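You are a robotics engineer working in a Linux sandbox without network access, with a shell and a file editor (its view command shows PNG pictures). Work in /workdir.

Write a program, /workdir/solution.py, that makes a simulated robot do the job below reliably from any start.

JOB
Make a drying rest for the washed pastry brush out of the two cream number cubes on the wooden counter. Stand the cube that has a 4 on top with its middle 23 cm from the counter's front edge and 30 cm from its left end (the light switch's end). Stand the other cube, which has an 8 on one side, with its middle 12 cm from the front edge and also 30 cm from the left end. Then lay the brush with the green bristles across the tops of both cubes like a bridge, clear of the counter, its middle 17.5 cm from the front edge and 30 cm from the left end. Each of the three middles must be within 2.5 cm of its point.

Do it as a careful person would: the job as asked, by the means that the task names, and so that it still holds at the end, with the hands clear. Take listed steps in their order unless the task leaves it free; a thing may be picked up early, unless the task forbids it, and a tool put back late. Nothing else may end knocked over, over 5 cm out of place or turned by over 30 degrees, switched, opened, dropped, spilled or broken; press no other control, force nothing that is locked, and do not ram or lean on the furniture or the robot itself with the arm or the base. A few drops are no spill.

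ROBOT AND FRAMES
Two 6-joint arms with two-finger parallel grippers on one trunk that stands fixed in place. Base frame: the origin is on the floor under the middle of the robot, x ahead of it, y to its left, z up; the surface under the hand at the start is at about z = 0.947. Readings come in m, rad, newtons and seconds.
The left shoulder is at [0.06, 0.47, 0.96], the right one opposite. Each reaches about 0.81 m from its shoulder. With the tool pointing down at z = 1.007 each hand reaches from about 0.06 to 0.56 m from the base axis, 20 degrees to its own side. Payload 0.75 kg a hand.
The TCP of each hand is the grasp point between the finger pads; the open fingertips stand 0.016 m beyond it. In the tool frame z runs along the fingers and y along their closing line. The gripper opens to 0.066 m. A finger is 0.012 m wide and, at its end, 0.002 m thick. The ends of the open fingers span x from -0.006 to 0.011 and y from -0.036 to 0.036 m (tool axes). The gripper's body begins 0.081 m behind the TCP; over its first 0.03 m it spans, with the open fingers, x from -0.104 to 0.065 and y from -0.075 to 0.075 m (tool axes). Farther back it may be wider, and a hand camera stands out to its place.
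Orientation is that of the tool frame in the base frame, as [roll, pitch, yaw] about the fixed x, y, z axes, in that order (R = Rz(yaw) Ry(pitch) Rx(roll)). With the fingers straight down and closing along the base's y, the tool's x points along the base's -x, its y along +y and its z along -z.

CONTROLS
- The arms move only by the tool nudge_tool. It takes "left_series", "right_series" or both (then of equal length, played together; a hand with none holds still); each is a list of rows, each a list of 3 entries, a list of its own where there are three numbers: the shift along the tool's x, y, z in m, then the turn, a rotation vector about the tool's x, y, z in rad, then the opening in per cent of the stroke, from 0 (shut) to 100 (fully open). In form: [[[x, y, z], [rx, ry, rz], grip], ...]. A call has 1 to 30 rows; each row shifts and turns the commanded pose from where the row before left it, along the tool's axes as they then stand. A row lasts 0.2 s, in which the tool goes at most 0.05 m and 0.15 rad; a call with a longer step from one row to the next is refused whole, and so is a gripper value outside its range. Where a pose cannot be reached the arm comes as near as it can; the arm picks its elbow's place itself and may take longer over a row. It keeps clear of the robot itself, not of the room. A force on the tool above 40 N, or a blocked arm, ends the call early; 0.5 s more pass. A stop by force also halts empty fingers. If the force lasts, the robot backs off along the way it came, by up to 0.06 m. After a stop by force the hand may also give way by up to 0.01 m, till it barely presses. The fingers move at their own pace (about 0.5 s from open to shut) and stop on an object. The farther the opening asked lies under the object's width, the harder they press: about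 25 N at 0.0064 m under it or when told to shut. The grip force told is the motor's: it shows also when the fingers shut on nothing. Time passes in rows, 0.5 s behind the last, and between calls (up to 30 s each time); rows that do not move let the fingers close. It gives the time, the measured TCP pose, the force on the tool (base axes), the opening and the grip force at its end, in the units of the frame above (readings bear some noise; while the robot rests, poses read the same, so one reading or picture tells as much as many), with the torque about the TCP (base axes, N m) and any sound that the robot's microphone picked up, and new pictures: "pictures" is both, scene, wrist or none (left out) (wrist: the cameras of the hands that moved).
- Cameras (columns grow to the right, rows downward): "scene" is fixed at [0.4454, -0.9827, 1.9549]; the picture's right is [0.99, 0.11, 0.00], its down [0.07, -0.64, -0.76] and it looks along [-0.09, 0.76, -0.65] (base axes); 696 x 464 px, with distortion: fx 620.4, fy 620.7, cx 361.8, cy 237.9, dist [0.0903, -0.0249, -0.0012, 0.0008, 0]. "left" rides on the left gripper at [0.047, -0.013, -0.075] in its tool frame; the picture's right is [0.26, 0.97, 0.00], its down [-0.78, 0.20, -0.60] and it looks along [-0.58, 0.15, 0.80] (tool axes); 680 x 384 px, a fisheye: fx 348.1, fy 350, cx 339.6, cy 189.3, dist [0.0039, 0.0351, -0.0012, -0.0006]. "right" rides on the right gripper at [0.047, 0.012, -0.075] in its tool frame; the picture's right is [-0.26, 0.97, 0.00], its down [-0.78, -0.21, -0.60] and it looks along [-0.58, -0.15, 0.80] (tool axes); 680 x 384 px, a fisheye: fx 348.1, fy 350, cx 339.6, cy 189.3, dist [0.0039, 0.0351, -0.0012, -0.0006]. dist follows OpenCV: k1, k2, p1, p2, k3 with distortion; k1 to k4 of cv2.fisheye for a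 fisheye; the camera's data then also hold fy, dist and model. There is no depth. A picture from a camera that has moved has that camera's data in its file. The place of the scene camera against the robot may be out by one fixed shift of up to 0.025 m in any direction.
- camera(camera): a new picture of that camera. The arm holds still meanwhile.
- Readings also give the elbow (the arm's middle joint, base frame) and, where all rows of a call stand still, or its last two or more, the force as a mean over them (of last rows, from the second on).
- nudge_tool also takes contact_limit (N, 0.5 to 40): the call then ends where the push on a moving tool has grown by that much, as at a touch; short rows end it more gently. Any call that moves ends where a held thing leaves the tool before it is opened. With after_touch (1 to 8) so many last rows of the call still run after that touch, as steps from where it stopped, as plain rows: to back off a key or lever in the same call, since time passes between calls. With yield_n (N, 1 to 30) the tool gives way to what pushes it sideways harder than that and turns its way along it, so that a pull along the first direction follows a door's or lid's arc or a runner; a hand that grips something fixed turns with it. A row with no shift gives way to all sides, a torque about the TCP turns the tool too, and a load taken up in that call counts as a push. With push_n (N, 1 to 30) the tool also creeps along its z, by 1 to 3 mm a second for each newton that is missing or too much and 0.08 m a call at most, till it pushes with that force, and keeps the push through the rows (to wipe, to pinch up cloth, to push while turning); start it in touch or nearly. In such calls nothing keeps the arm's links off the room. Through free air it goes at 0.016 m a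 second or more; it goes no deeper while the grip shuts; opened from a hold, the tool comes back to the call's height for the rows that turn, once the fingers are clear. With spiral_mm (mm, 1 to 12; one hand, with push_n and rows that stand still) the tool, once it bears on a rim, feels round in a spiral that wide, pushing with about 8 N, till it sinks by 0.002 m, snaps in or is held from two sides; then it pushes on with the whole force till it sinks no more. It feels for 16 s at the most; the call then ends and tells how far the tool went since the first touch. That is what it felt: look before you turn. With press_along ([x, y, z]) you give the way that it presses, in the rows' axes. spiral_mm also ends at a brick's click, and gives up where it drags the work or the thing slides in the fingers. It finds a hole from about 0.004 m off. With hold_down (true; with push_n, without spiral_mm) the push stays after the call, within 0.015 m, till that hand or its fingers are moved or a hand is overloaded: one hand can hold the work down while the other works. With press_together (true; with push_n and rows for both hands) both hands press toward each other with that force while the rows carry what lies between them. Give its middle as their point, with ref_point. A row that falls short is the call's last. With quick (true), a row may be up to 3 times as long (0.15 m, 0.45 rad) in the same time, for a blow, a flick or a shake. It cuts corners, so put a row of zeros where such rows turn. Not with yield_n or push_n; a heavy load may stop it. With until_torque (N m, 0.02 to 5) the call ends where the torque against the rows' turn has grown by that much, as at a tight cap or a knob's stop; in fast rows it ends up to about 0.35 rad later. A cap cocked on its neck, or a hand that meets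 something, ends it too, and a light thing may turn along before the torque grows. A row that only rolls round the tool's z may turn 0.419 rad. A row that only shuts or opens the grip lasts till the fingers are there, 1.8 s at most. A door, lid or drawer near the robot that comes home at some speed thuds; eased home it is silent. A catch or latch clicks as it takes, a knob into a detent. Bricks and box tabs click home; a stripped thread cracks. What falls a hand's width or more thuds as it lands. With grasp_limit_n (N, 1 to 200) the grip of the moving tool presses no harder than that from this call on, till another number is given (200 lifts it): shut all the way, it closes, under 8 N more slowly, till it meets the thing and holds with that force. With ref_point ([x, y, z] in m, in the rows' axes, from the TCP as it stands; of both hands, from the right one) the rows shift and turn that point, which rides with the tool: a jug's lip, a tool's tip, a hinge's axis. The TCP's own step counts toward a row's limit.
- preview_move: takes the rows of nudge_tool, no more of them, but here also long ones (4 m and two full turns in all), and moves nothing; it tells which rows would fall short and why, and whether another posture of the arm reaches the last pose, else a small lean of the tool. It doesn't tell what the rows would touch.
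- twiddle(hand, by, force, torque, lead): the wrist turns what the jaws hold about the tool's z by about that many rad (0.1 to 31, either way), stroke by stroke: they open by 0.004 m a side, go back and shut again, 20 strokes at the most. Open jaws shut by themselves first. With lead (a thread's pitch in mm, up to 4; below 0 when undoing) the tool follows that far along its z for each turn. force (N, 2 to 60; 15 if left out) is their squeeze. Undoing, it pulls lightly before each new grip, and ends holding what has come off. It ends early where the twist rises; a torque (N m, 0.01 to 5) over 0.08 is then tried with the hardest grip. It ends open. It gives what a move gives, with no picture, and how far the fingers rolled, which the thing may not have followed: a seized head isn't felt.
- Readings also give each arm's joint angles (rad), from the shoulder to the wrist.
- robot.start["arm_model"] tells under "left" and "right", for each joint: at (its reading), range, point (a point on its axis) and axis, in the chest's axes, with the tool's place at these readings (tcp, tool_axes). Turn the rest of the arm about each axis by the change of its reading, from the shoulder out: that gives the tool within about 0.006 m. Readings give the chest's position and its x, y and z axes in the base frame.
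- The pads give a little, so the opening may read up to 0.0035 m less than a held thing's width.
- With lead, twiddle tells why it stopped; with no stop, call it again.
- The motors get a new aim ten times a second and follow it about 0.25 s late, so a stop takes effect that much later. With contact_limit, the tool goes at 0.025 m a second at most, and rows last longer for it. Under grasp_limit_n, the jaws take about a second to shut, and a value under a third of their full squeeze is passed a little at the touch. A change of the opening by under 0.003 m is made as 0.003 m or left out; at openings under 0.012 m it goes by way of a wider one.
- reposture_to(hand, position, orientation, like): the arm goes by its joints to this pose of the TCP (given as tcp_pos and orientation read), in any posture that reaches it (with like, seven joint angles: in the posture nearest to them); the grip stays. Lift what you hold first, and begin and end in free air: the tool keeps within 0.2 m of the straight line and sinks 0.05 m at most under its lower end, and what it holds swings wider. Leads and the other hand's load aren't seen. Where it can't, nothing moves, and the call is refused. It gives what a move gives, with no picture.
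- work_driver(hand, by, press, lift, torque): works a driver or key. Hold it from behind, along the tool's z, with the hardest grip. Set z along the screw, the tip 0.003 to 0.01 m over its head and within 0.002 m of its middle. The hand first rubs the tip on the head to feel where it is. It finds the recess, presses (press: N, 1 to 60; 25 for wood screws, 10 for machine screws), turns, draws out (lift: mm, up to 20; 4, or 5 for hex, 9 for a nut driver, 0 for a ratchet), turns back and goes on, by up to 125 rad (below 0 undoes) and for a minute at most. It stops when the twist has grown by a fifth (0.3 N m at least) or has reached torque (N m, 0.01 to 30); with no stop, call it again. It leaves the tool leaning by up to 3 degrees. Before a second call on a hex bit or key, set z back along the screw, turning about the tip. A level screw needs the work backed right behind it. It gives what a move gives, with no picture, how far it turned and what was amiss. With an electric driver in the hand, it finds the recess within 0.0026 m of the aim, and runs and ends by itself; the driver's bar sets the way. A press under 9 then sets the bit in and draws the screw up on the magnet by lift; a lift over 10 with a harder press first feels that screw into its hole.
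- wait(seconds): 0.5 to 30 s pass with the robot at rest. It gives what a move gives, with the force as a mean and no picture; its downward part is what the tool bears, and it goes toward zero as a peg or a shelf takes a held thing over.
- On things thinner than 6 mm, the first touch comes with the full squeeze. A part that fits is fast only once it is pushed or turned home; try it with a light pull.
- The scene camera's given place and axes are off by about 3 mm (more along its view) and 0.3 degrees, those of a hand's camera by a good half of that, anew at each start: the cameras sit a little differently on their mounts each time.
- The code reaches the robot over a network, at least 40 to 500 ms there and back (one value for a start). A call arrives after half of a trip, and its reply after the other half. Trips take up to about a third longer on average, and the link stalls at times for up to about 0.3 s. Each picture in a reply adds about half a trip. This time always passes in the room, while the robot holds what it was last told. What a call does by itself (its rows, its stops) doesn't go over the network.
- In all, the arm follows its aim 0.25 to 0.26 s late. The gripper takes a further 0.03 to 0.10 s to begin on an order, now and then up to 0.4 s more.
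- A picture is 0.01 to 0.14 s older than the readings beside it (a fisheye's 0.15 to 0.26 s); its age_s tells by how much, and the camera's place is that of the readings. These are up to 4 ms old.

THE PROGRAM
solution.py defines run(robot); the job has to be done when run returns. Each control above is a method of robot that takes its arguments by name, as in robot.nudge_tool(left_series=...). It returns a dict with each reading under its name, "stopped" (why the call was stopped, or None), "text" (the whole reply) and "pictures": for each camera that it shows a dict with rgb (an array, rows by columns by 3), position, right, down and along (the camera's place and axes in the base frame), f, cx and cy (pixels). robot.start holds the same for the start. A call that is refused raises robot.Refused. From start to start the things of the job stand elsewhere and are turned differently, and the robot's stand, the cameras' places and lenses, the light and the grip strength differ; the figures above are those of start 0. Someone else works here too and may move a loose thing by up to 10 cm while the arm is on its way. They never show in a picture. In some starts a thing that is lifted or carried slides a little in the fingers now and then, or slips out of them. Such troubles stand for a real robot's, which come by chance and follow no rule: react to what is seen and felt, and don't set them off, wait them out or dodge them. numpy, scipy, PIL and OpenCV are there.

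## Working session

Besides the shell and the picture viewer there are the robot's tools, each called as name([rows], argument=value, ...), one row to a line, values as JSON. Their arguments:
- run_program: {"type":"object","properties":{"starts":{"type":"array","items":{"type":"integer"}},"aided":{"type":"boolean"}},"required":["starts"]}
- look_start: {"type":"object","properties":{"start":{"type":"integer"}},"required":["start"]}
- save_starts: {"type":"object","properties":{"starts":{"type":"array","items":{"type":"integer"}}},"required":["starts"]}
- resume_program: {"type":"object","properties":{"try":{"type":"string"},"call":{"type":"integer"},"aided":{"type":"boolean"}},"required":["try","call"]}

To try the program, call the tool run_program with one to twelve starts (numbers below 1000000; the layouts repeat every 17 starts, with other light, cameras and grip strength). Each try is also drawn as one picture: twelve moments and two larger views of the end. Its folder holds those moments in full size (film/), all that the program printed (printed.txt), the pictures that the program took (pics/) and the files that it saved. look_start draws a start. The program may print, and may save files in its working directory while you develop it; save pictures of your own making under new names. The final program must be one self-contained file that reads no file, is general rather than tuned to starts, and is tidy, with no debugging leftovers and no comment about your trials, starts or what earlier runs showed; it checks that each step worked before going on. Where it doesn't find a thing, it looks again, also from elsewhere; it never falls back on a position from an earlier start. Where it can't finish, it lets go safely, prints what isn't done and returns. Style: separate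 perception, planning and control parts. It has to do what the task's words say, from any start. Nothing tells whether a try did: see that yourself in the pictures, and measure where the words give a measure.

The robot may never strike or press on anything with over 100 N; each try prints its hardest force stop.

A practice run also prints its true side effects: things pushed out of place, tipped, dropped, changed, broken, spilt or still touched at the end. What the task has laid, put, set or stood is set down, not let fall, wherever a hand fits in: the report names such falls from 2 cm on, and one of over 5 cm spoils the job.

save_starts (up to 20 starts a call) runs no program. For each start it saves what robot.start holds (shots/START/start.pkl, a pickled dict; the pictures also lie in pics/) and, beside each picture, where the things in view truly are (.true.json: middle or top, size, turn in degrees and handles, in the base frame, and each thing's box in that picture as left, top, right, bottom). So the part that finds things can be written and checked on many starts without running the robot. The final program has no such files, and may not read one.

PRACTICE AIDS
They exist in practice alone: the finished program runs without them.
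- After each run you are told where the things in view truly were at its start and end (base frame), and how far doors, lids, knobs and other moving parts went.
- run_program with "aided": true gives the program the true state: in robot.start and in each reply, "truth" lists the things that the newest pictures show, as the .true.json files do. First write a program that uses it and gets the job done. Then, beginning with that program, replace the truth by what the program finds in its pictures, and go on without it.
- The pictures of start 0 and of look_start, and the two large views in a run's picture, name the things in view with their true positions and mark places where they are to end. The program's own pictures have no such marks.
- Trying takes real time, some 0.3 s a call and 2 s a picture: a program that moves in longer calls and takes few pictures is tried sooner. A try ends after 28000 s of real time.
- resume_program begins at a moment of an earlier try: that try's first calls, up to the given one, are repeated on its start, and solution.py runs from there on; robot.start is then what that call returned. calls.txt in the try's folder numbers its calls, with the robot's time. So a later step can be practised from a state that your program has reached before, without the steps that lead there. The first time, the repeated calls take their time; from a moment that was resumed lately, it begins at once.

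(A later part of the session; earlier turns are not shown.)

View /workdir/dev/scene0.png

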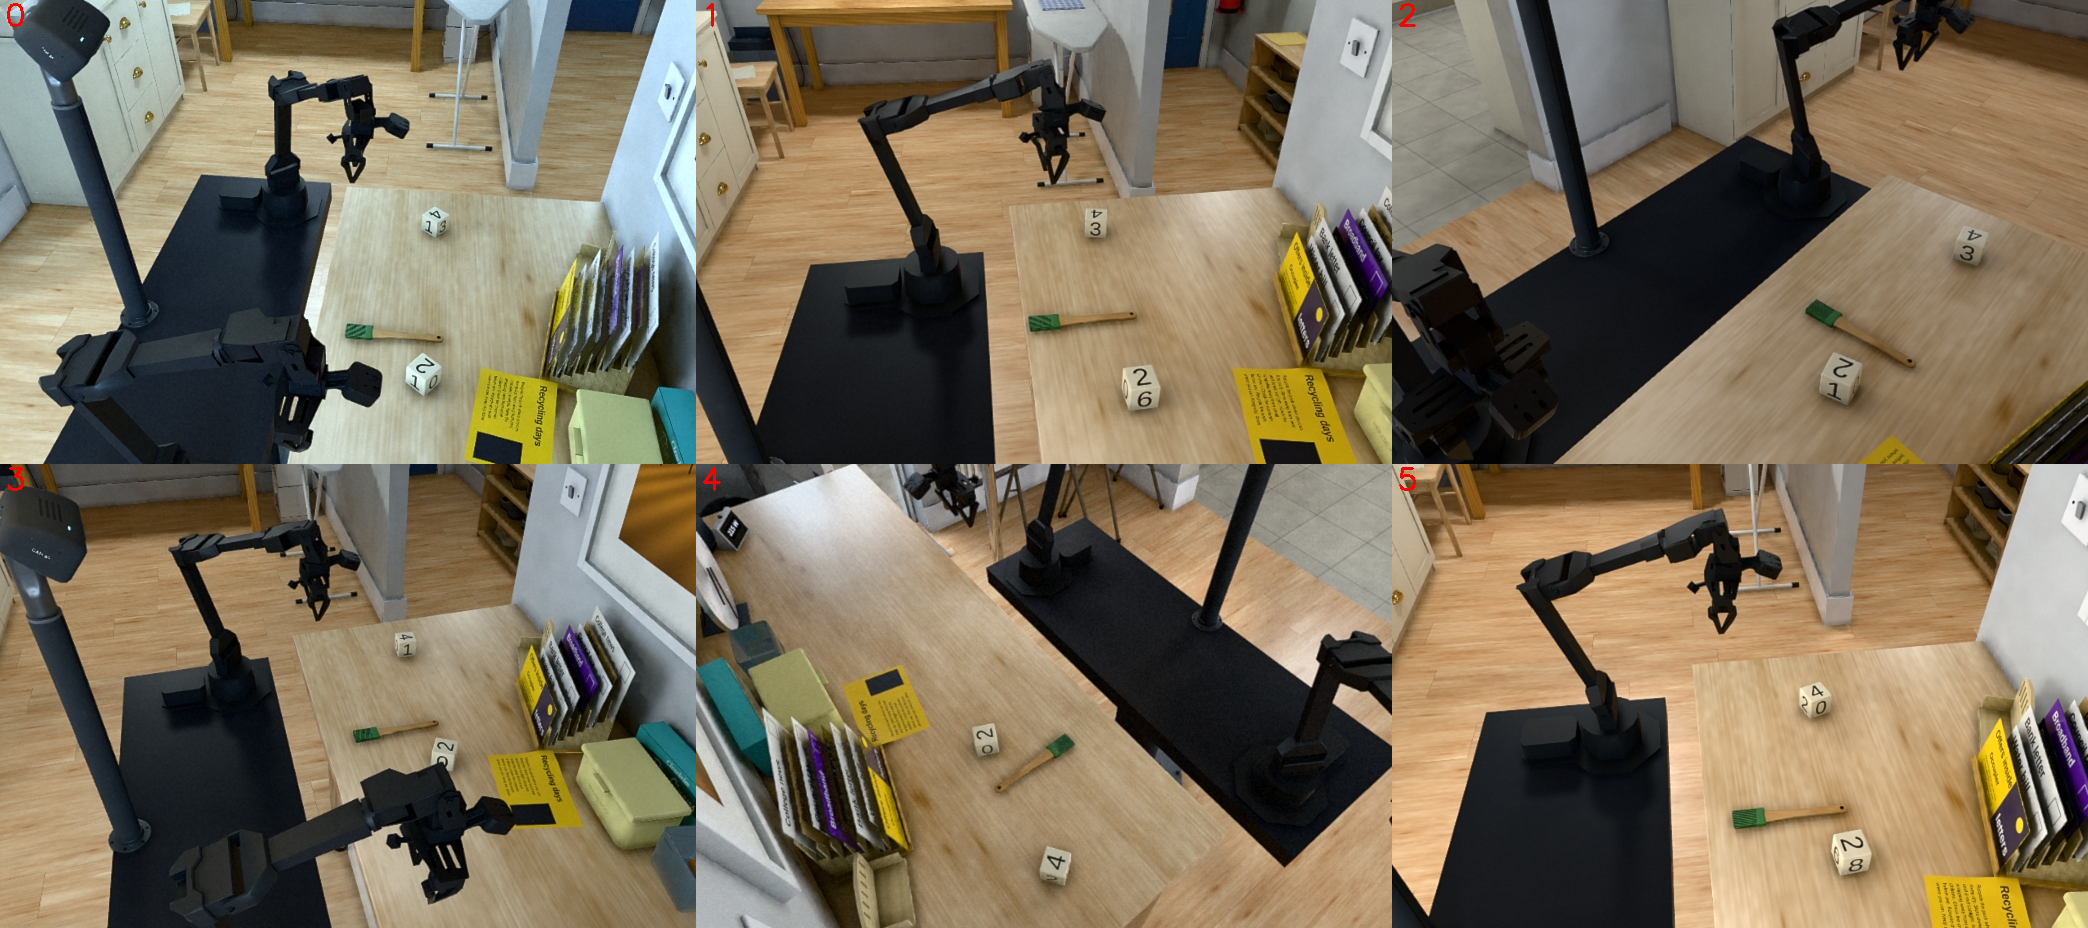

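View /workdir/dev/scene1.png

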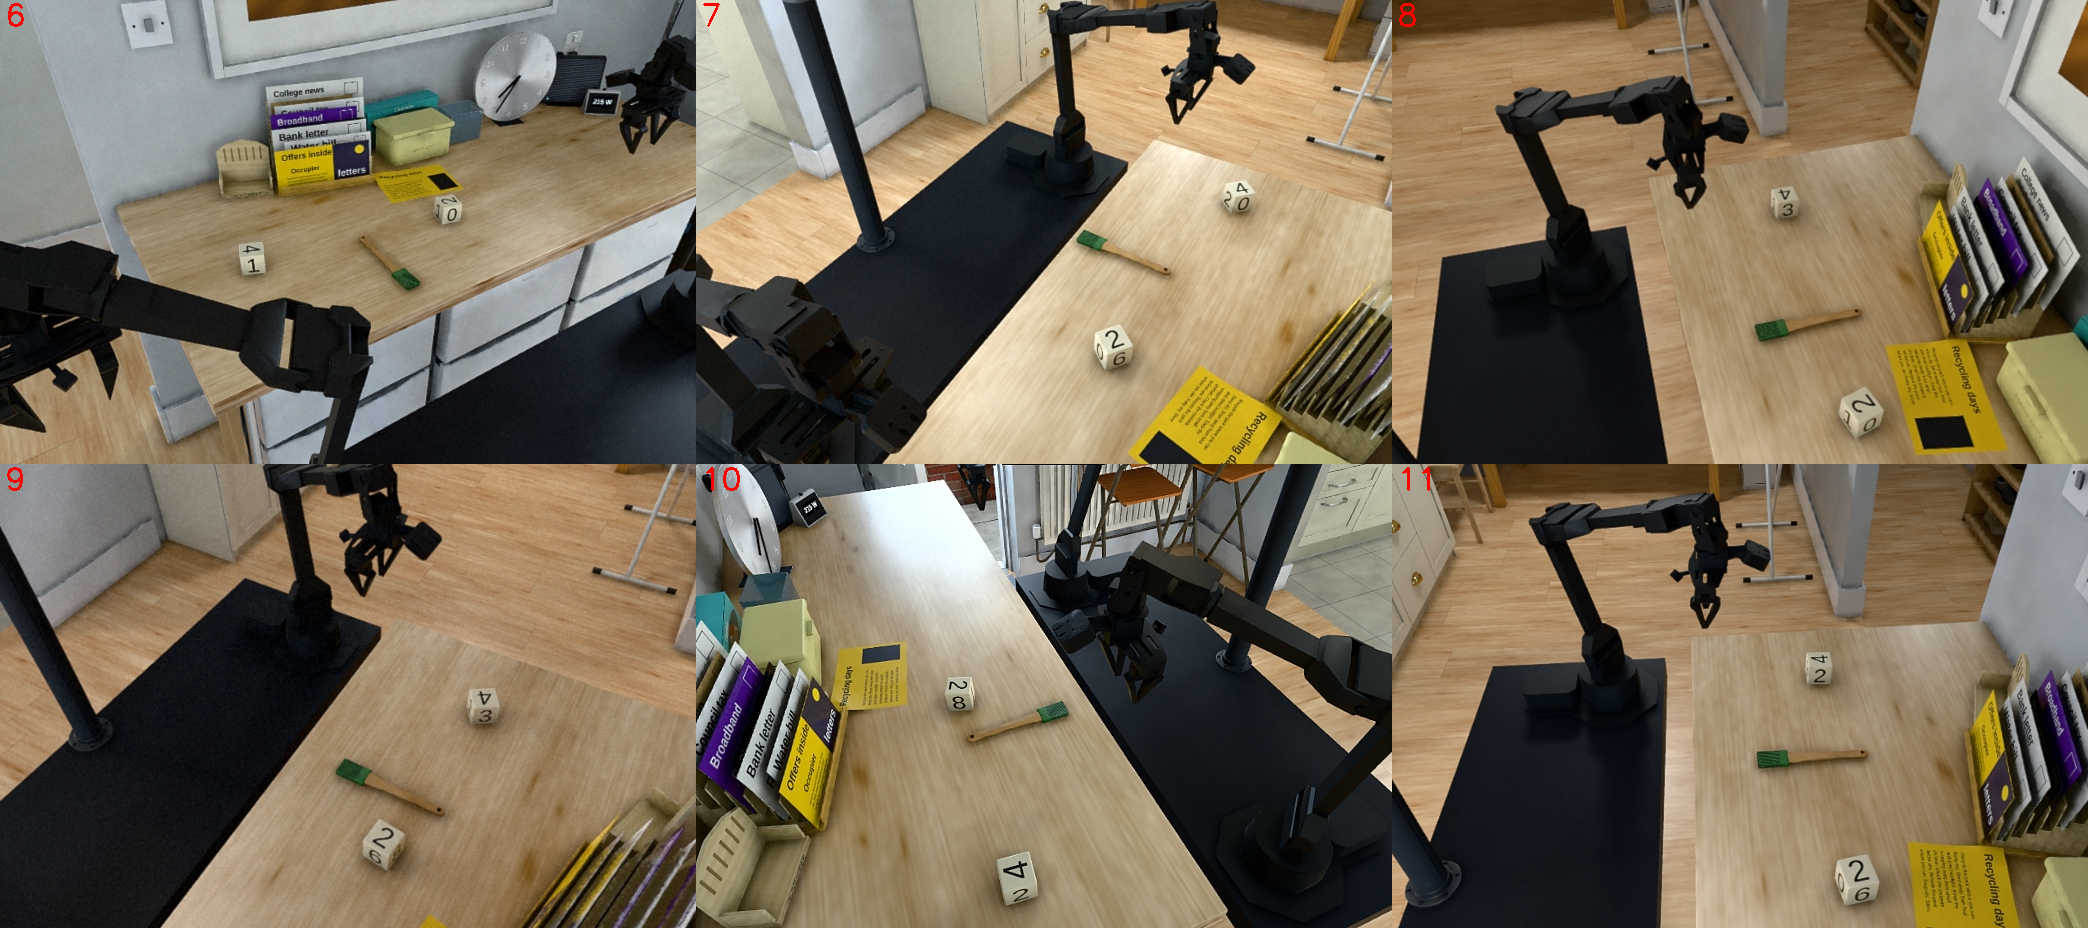

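View /workdir/dev/scene2.png

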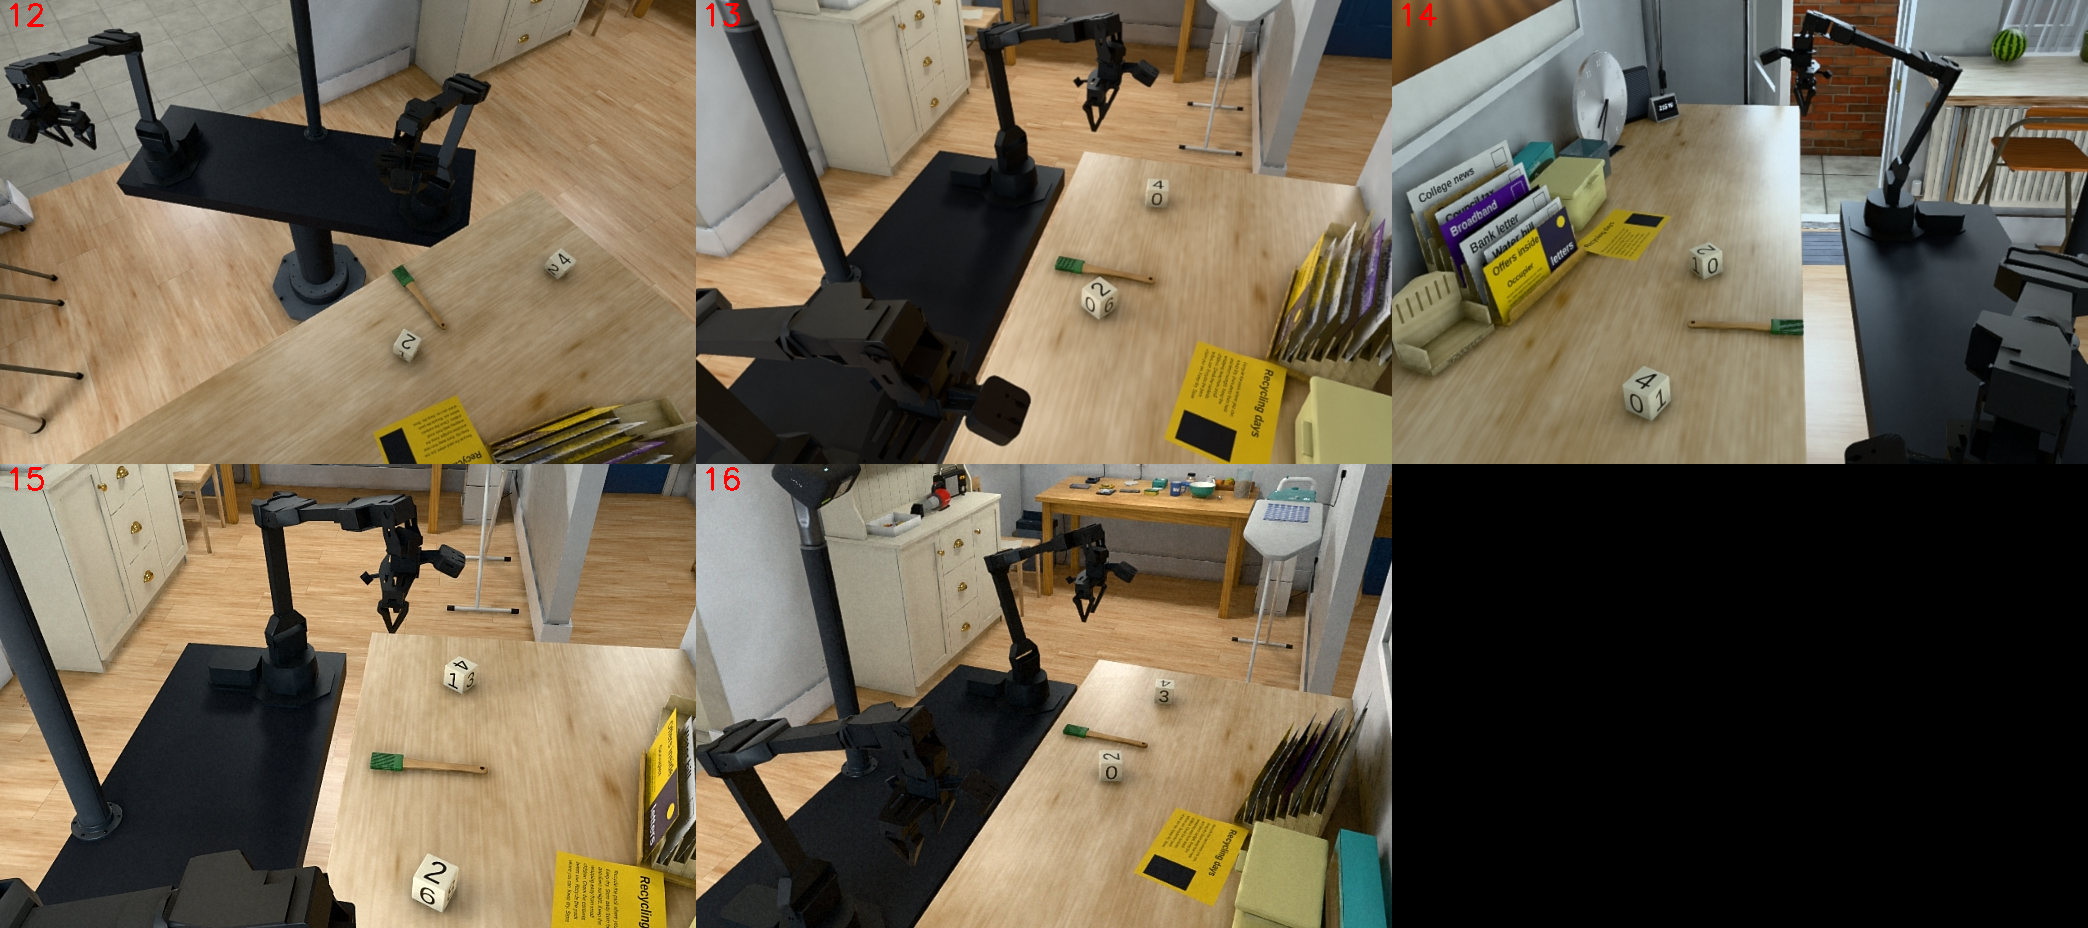

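```bash
cd /workdir; python3 -c "
import pickle,numpy as np,cv2,json
for cam in ['left']:
  ims=[pickle.load(open(f'shots/{i}/start.pkl','rb'))['pictures'][cam]['rgb'] for i in range(17)]
  ims=[cv2.putText(im.copy(),str(i),(5,25),0,1,(255,0,0),2) for i,im in enumerate(ims)]+[ims[0]*0]
  for k in range(2):
    m=np.vstack([np.hstack(ims[k*9+r*3:k*9+r*3+3]) for r in range(3)])
    cv2.imwrite(f'dev/{cam}{k}.png',m[...,::-1])
for i in range(17):
    for c in ['left','right']:
        t=json.load(open(f'shots/{i}/pics/000_{c}.true.json'))
        print(i,c,[(th['name'],th.get('top')) for th in t['things']])
    s=pickle.load(open(f'shots/{i}/start.pkl','rb'))
    print('  ',s['left_orientation'],s['left_joint angles'], s['pictures']['left']['f'], s['pictures']['left']['dist'])
"

```

```text
0 left [('left date cube', None), ('fridge counter', [0.52, -0.4, 0.947]), ('right date cube', None), ('pastry brush', None)]
0 right [('left date cube', None), ('fridge counter', [0.52, -0.4, 0.947]), ('right date cube', None), ('pastry brush', None)]
   [3.133, -0.005, -3.142] [0.869, 0.182, 0.0, 0.934, -0.002, 2.039, 0.867] 348.1 [ 0.0039  0.0351 -0.0012 -0.0006]
1 left [('left date cube', None), ('right date cube', None), ('pastry brush', None)]
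1 right [('left date cube', None), ('right date cube', None), ('pastry brush', None)]
   [3.14, -0.009, 3.14] [0.143, -0.236, 0.0, 1.525, 0.0, 1.864, 0.141] 348.1 [ 0.0039  0.0351 -0.0012 -0.0006]
2 left [('left date cube', None), ('right date cube', None), ('pastry brush', None)]
2 right [('left date cube', None), ('right date cube', None), ('pastry brush', None)]
   [-3.119, -0.012, -3.14] [-1.133, -0.248, 0.0, 1.562, -0.002, 1.854, -1.131] 348.1 [ 0.0039  0.0351 -0.0012 -0.0006]
3 left [('left date cube', None), ('fridge counter', [0.52, -0.3, 0.947]), ('right date cube', None), ('pastry brush', None)]
3 right [('left date cube', None), ('fridge counter', [0.52, -0.3, 0.947]), ('right date cube', None), ('pastry brush', None)]
   [3.138, -0.007, 3.14] [0.531, -0.265, 0.0, 1.55, 0.002, 1.864, 0.529] 348.1 [ 0.0039  0.0351 -0.0012 -0.0006]
4 left [('left date cube', None), ('fridge counter', [0.57, -0.35, 0.947]), ('right date cube', None), ('pastry brush', None)]
4 right [('left date cube', None), ('fridge counter', [0.57, -0.35, 0.947]), ('right date cube', None), ('pastry brush', None)]
   [-3.117, -0.012, -3.141] [-1.058, -0.244, 0.0, 1.557, 0.0, 1.859, -1.058] 348.1 [ 0.0039  0.0351 -0.0012 -0.0006]
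5 left [('left date cube', None), ('right date cube', None), ('pastry brush', None)]
5 right [('left date cube', None), ('right date cube', None), ('pastry brush', None)]
   [3.14, -0.007, -3.14] [-0.01, -0.298, 0.0, 1.58, -0.002, 1.869, -0.01] 348.1 [ 0.0039  0.0351 -0.0012 -0.0006]
6 left [('left date cube', None), ('fridge counter', [0.57, -0.3, 0.947]), ('right date cube', None), ('pastry brush', None)]
6 right [('left date cube', None), ('fridge counter', [0.57, -0.3, 0.947]), ('right date cube', None), ('pastry brush', None)]
   [-3.115, -0.016, -3.14] [-1.065, -0.204, 0.0, 1.395, -0.002, 1.983, -1.065] 348.1 [ 0.0039  0.0351 -0.0012 -0.0006]
7 left [('left date cube', None), ('fridge counter', [0.52, -0.25, 0.947]), ('right date cube', None), ('pastry brush', None)]
7 right [('left date cube', None), ('fridge counter', [0.52, -0.25, 0.947]), ('right date cube', None), ('pastry brush', None)]
   [3.14, -0.009, 3.14] [0.147, -0.124, 0.0, 1.41, 0.0, 1.864, 0.145] 348.1 [ 0.0039  0.0351 -0.0012 -0.0006]
8 left [('left date cube', None), ('right date cube', None), ('pastry brush', None)]
8 right [('left date cube', None), ('right date cube', None), ('pastry brush', None)]
   [3.137, -0.005, 3.141] [0.634, -0.152, 0.0, 1.351, -0.002, 1.95, 0.632] 348.1 [ 0.0039  0.0351 -0.0012 -0.0006]
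9 left [('left date cube', None), ('right date cube', None), ('pastry brush', None)]
9 right [('left date cube', None), ('right date cube', None), ('pastry brush', None)]
   [3.14, -0.009, 3.14] [0.508, -0.262, 0.0, 1.403, 0.002, 2.007, 0.506] 348.1 [ 0.0039  0.0351 -0.0012 -0.0006]
10 left [('left date cube', None), ('fridge counter', [0.52, -0.3, 0.947]), ('right date cube', None), ('pastry brush', None)]
10 right [('left date cube', None), ('fridge counter', [0.52, -0.3, 0.947]), ('right date cube', None), ('pastry brush', None)]
   [3.135, -0.005, -3.142] [0.853, -0.087, 0.0, 1.37, 0.0, 1.868, 0.852] 348.1 [ 0.0039  0.0351 -0.0012 -0.0006]
11 left [('left date cube', None), ('right date cube', None), ('pastry brush', None)]
11 right [('left date cube', None), ('right date cube', None), ('pastry brush', None)]
   [3.134, -0.007, -3.141] [0.525, -0.255, 0.0, 1.541, -0.002, 1.864, 0.524] 348.1 [ 0.0039  0.0351 -0.0012 -0.0006]
12 left [('left date cube', None), ('fridge counter', [0.792, 0.368, 0.947]), ('right date cube', None), ('pastry brush', None)]
12 right [('left date cube', None), ('fridge counter', [0.792, 0.368, 0.947]), ('right date cube', None), ('pastry brush', None)]
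   [3.14, -0.007, 3.14] [0.394, -0.426, 0.0, 1.686, 0.002, 1.89, 0.391] 348.1 [ 0.0039  0.0351 -0.0012 -0.0006]
13 left [('left date cube', None), ('fridge counter', [0.52, -0.3, 0.947]), ('right date cube', None), ('pastry brush', None)]
13 right [('left date cube', None), ('fridge counter', [0.52, -0.3, 0.947]), ('right date cube', None), ('pastry brush', None)]
   [3.14, -0.007, 3.142] [0.447, -0.169, 0.0, 1.456, 0.002, 1.862, 0.447] 348.1 [ 0.0039  0.0351 -0.0012 -0.0006]
14 left [('left date cube', None), ('fridge counter', [0.57, -0.3, 0.947]), ('right date cube', None), ('pastry brush', None)]
14 right [('left date cube', None), ('fridge counter', [0.57, -0.3, 0.947]), ('right date cube', None), ('pastry brush', None)]
   [-3.119, -0.008, -3.14] [-1.136, -0.248, 0.0, 1.557, 0.002, 1.857, -1.134] 348.1 [ 0.0039  0.0351 -0.0012 -0.0006]
15 left [('left date cube', None), ('right date cube', None), ('pastry brush', None)]
15 right [('left date cube', None), ('right date cube', None), ('pastry brush', None)]
   [3.136, -0.007, -3.141] [0.651, -0.079, 0.0, 1.361, 0.0, 1.869, 0.649] 348.1 [ 0.0039  0.0351 -0.0012 -0.0006]
16 left [('left date cube', None), ('fridge counter', [0.52, -0.25, 0.947]), ('right date cube', None), ('pastry brush', None)]
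16 right [('left date cube', None), ('fridge counter', [0.52, -0.25, 0.947]), ('right date cube', None), ('pastry brush', None)]
   [3.14, -0.007, 3.141] [0.328, -0.356, 0.0, 1.536, 0.002, 1.969, 0.328] 348.1 [ 0.0039  0.0351 -0.0012 -0.0006]
```

View /workdir/dev/left0.png

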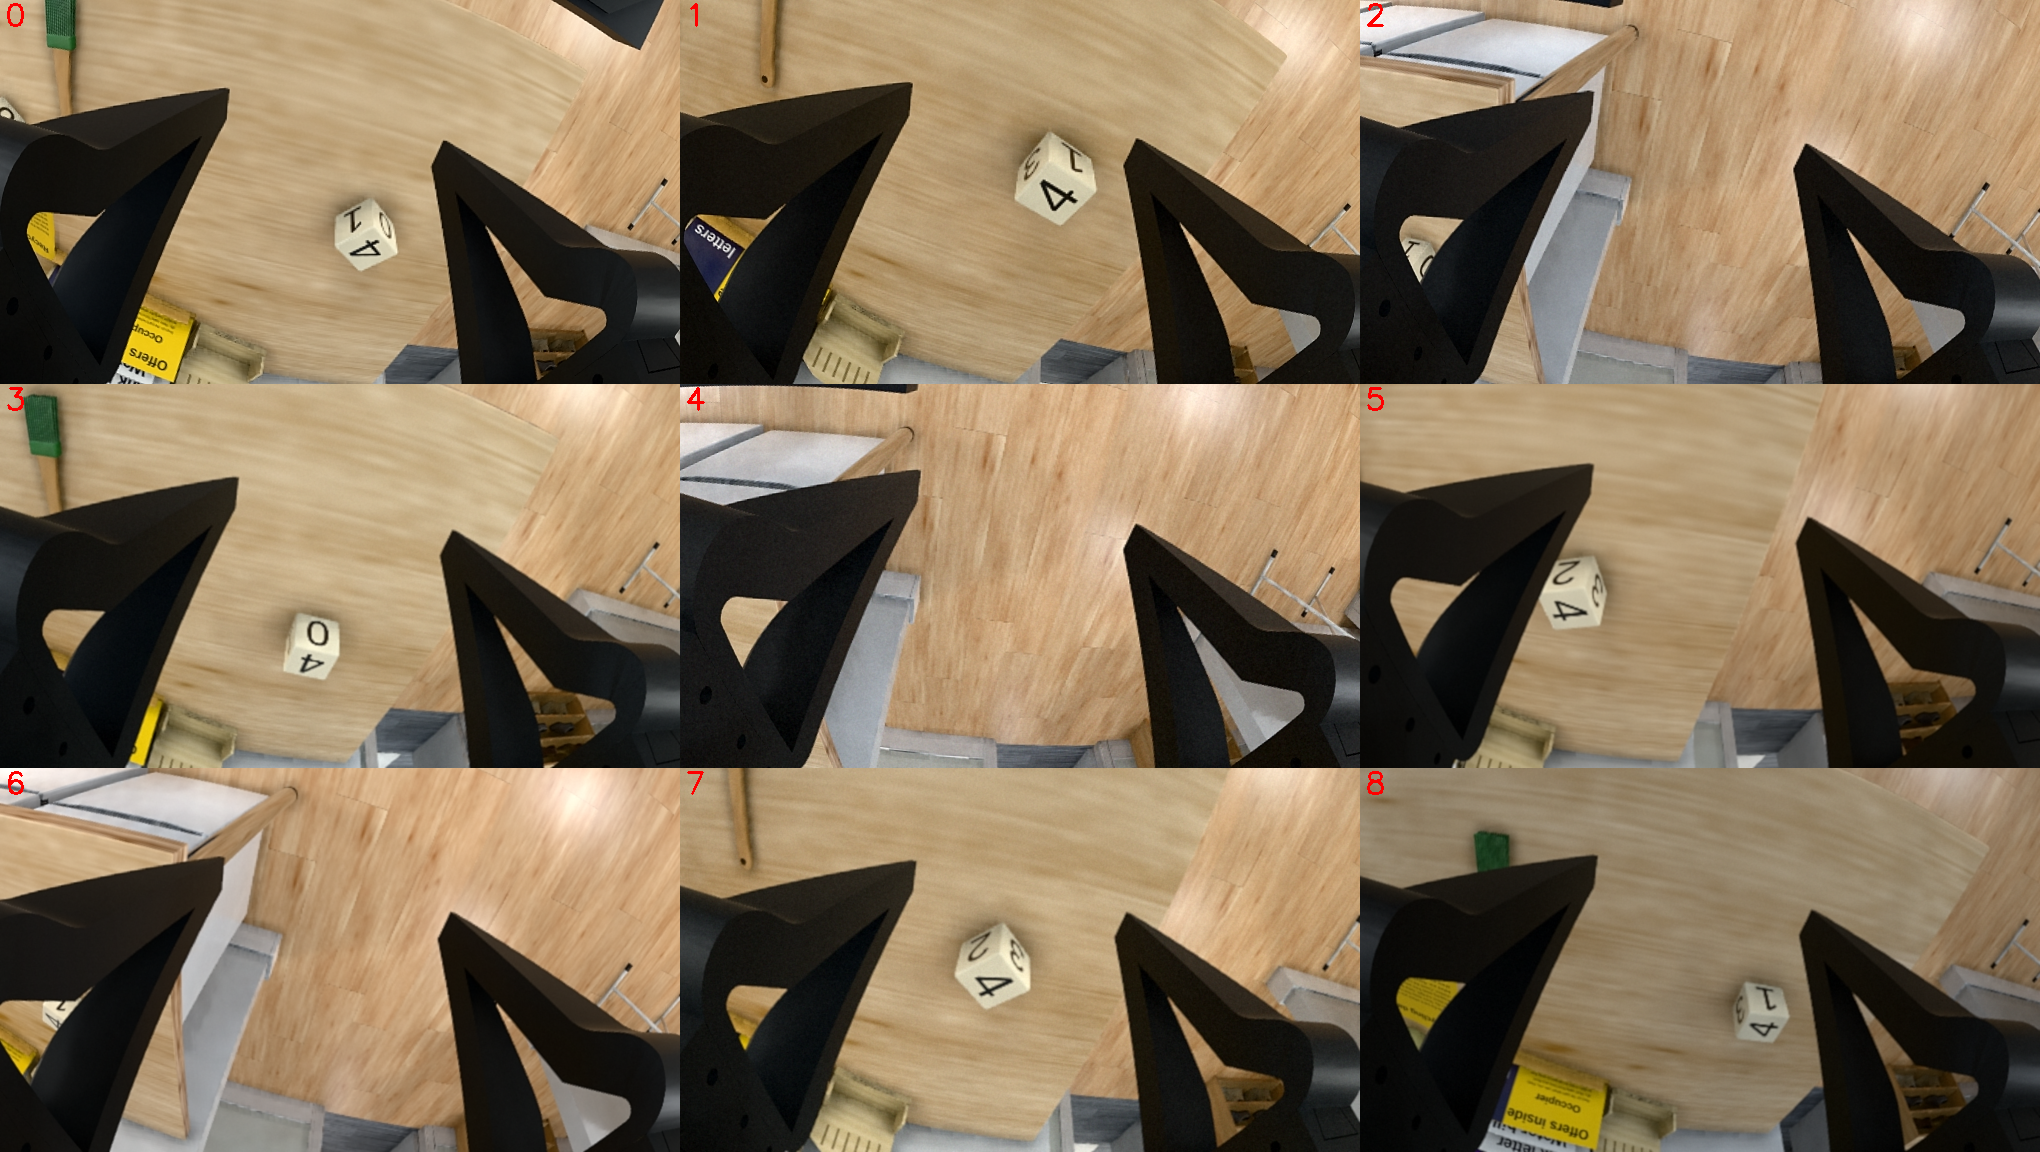

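look_start(start=12)

```text
clock: 0.0
left_tcp_pos: [0.2578, 0.3877, 1.1497]
left_orientation: [3.14, -0.007, 3.14]
left_contact_force: [-0.1, -0.1, 0.6]
left_torque: [0.0, 0.03, -0.02]
left_grip_width: 0.0661
left_gripper_force: 0.0
left_joint angles: [0.394, -0.426, 0.0, 1.686, 0.002, 1.89, 0.391]
left_elbow: [-0.0041, 0.4971, 1.258]
right_tcp_pos: [0.3007, -0.4701, 1.1582]
right_orientation: [-3.14, -0.005, -3.14]
right_contact_force: [-0.2, 0.4, -0.4]
right_torque: [0.0, -0.01, -0.02]
right_grip_width: 0.0661
right_gripper_force: 0.1
right_joint angles: [0.0, -0.335, 0.0, 1.585, -0.002, 1.901, -0.002]
right_elbow: [0.017, -0.4701, 1.263]
chest position: [-0.0001, 0.0, 0.9601]
chest axes: [[1.0, 0.0, 0.0], [0.0, 1.0, 0.0], [0.0, 0.0, 1.0]]
pictures: runs/002_start12/pics/000_scene.png, runs/002_start12/pics/000_right.png, runs/002_start12/pics/000_left.png
```

View /workdir/runs/002_start12/pics/000_scene.png

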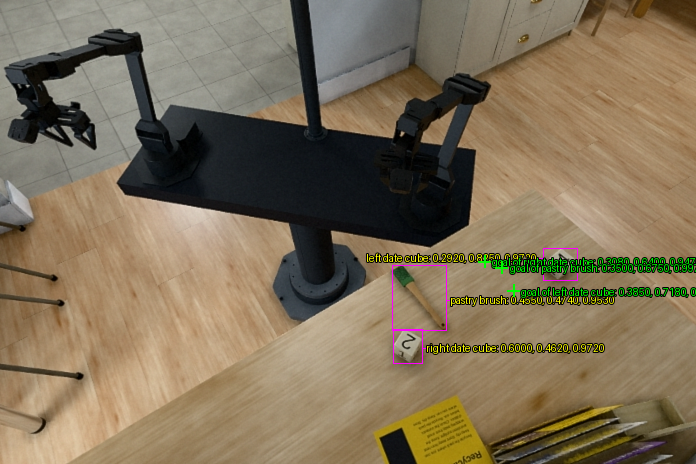

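View /workdir/dev/left1.png

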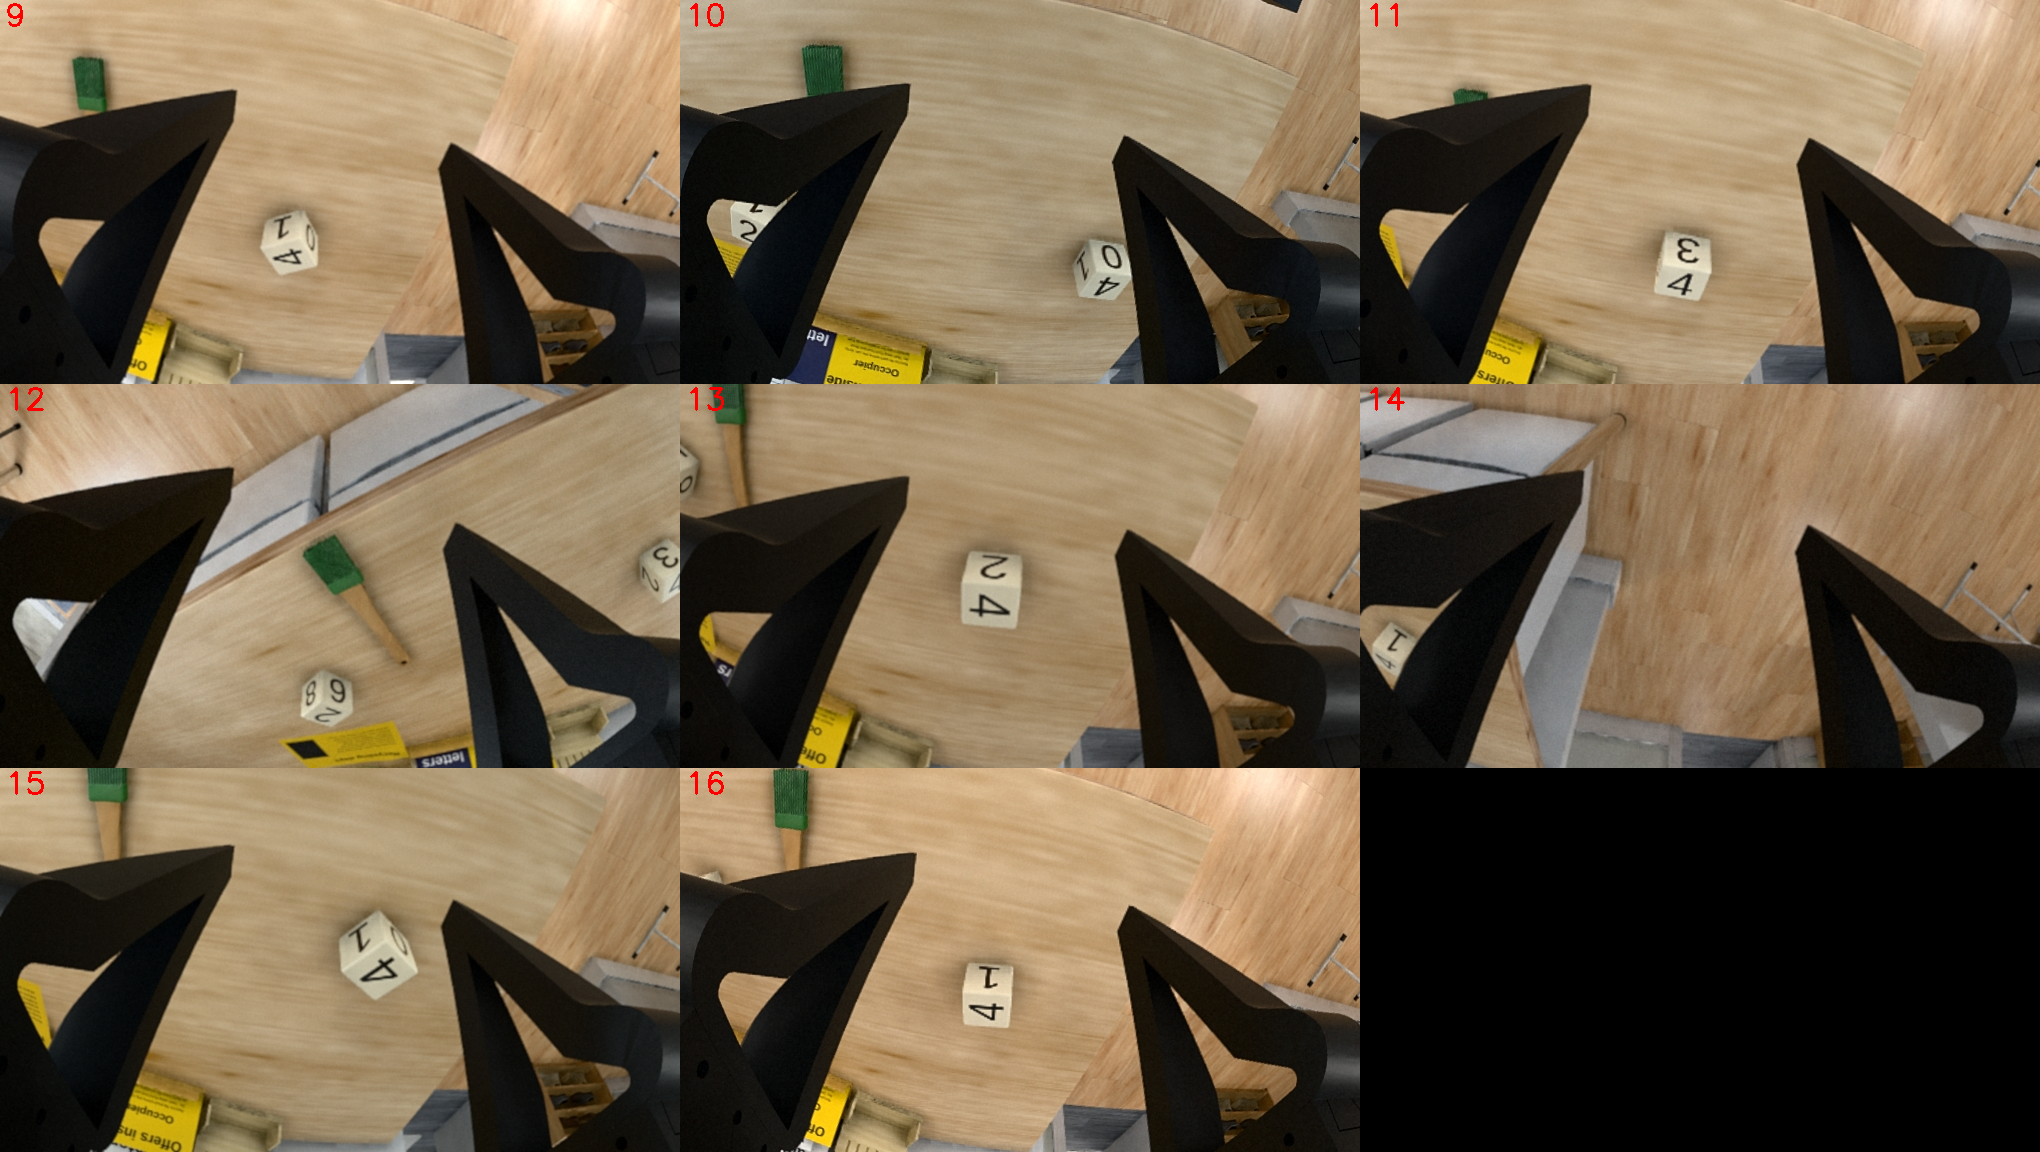

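```bash
cd /workdir; cat > dev/util.py <<'EOF'
import pickle, json, numpy as np, cv2
from scipy.spatial.transform import Rotation as Rot
def load(i):
    s=pickle.load(open(f'/workdir/shots/{i}/start.pkl','rb'))
    t={th['name']:th for th in json.load(open(f'/workdir/shots/{i}/pics/000_scene.true.json'))['things']}
    return s,t
def camR(p): 
    R=np.array([p['right'],p['down'],p['along']],float).T
    u,_,v=np.linalg.svd(R); return u@v
def project(p,X,R=None,pos=None):
    R=camR(p) if R is None else R; pos=np.array(p['position']) if pos is None else pos
    Y=(np.asarray(X,float)-pos)@R
    d=p['dist']
    if p['model']=='fisheye':
        r=np.hypot(Y[...,0],Y[...,1])+1e-12; th=np.arctan2(r,Y[...,2]); t2=th*th
        s=th*(1+t2*(d[0]+t2*(d[1]+t2*(d[2]+t2*d[3]))))/r
        x,y=Y[...,0]*s,Y[...,1]*s
    else:
        a,b=Y[...,0]/Y[...,2],Y[...,1]/Y[...,2]; r2=a*a+b*b
        k=1+r2*(d[0]+r2*(d[1]+r2*d[4]))
        x=a*k+2*d[2]*a*b+d[3]*(r2+2*a*a); y=b*k+d[2]*(r2+2*b*b)+2*d[3]*a*b
    return np.stack([x*p['f']+p['cx'],y*p['fy']+p['cy']],-1)
def ortho(p,x0,x1,y0,y1,z,res=0.001,R=None,pos=None):
    xs=np.arange(x1,x0,-res); ys=np.arange(y1,y0,-res)
    X=np.stack([np.repeat(xs[:,None],len(ys),1),np.repeat(ys[None],len(xs),0),np.full((len(xs),len(ys)),z)],-1)
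    uv=project(p,X,R,pos).astype(np.float32)
    return cv2.remap(p['rgb'],uv[...,0],uv[...,1],cv2.INTER_CUBIC)
def cube_corners(c,yaw,s=0.05):
    R=Rot.from_euler('z',yaw).as_matrix()
    return np.array([[a,b,d] for a in(-1,1) for b in(-1,1) for d in(-1,1)])*s/2@R.T+np.array(c)
EDGES=[(0,1),(2,3),(4,5),(6,7),(0,2),(1,3),(4,6),(5,7),(0,4),(1,5),(2,6),(3,7)]
EOF
cat > dev/v1.py <<'EOF'
import sys; sys.path.insert(0,'dev')
from util import *
tiles=[]
for i in range(17):
    s,t=load(i)
    row=[]
    for cam,name in [('scene','left date cube'),('scene','right date cube'),('left','left date cube')]:
        p=s['pictures'][cam]; th=t[name]
        C=cube_corners(th['centre'],np.radians(th['yaw'])); uv=project(p,C)
        c=uv.mean(0); H=45 if cam=='scene' else 75; k=110/H
        M=np.array([[k,0,110-k*c[0]],[0,k,110-k*c[1]]])
        im=cv2.warpAffine(p['rgb'],M,(220,220),flags=cv2.INTER_CUBIC)
        q=(uv-c)*k+110
        for a,b in EDGES: cv2.line(im,tuple(np.int32(q[a]*16)),tuple(np.int32(q[b]*16)),(255,0,0),1,cv2.LINE_AA,4)
        cv2.putText(im,str(i),(3,18),0,0.6,(0,0,255),2)
        row.append(im)
    tiles.append(np.hstack(row))
tiles.append(tiles[0]*0)
cv2.imwrite('dev/o.png',np.vstack([np.hstack(tiles[r*3:r*3+3]) for r in range(6)])[...,::-1])
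EOF
python3 dev/v1.py
```

```text
(no output)
```

View /workdir/dev/o.png

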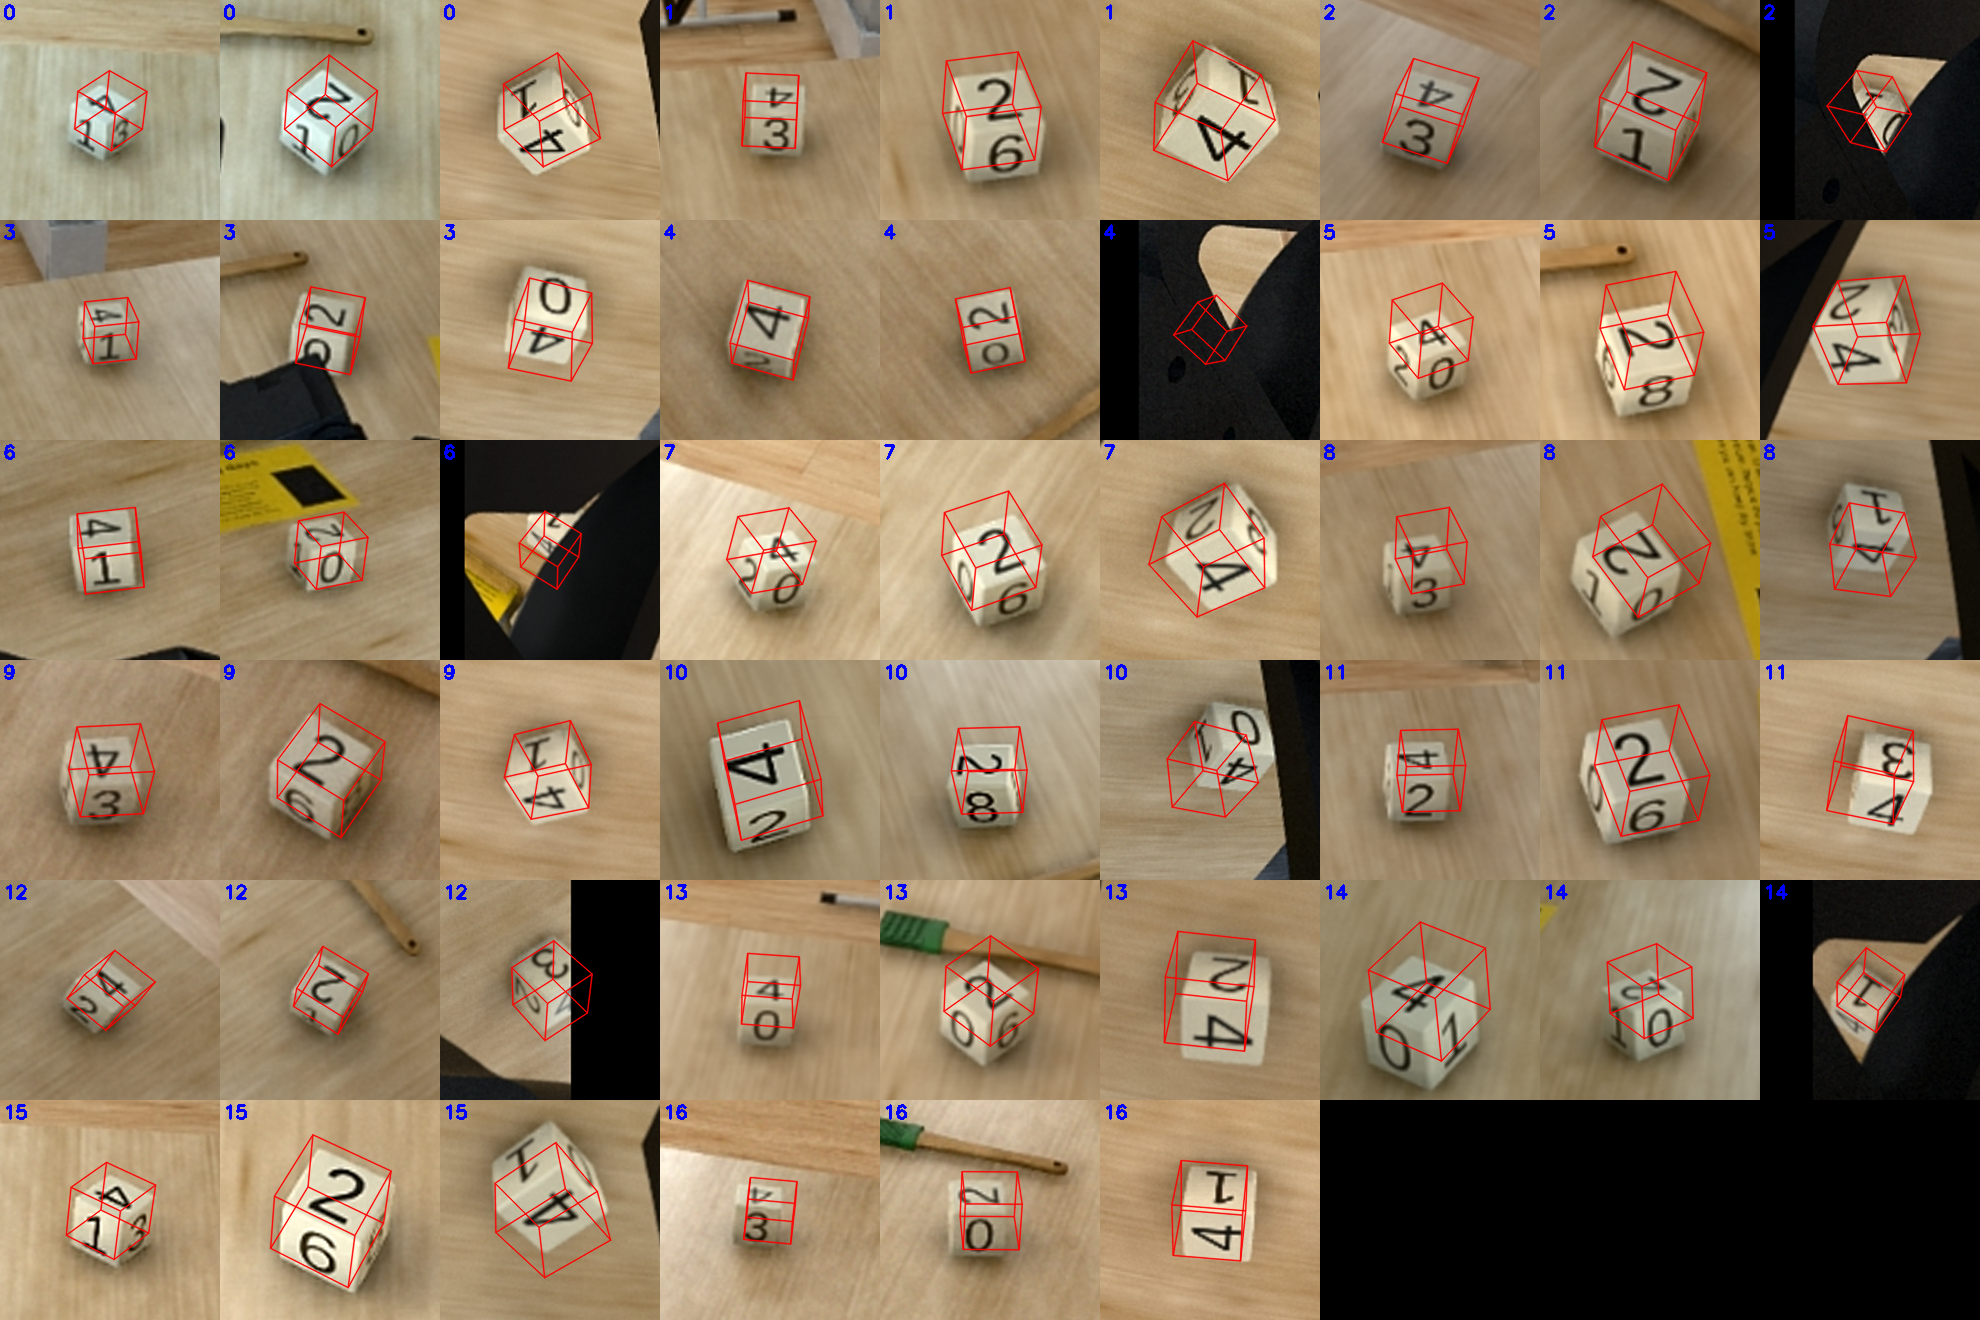

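```bash
cd /workdir; cat > dev/v2.py <<'EOF'
import sys; sys.path.insert(0,'dev')
from util import *
tiles=[]
for i in range(17):
    s,t=load(i); p=s['pictures']['scene']
    x0,x1,y0,y1=0.1,0.9,-0.35,0.85
    if i==12: x0,x1,y0,y1=0.0,0.8,0.0,1.2
    im=ortho(p,x0,x1,y0,y1,0.947,0.0025)
    if 'fridge counter' in t:
        c=t['fridge counter']; R=Rot.from_euler('z',c['yaw']+180,degrees=True).as_matrix()[:2,:2]
        P=np.array([[-.27,.83],[.25,.83],[.25,-.83],[-.27,-.83]])@R.T+c['top'][:2]
        q=np.stack([(y1-P[:,1])/0.0025,(x1-P[:,0])/0.0025],-1)
        cv2.polylines(im,[np.int32(q*16)],True,(255,0,0),1,cv2.LINE_AA,4)
    cv2.putText(im,str(i),(3,18),0,0.6,(0,0,255),2)
    tiles.append(im[:320,:480])
tiles+= [tiles[0]*0]*3
cv2.imwrite('dev/o.png',np.vstack([np.hstack(tiles[r*4:r*4+4]) for r in range(5)])[...,::-1])
EOF
python3 dev/v2.py
```

```text
(no output)
```

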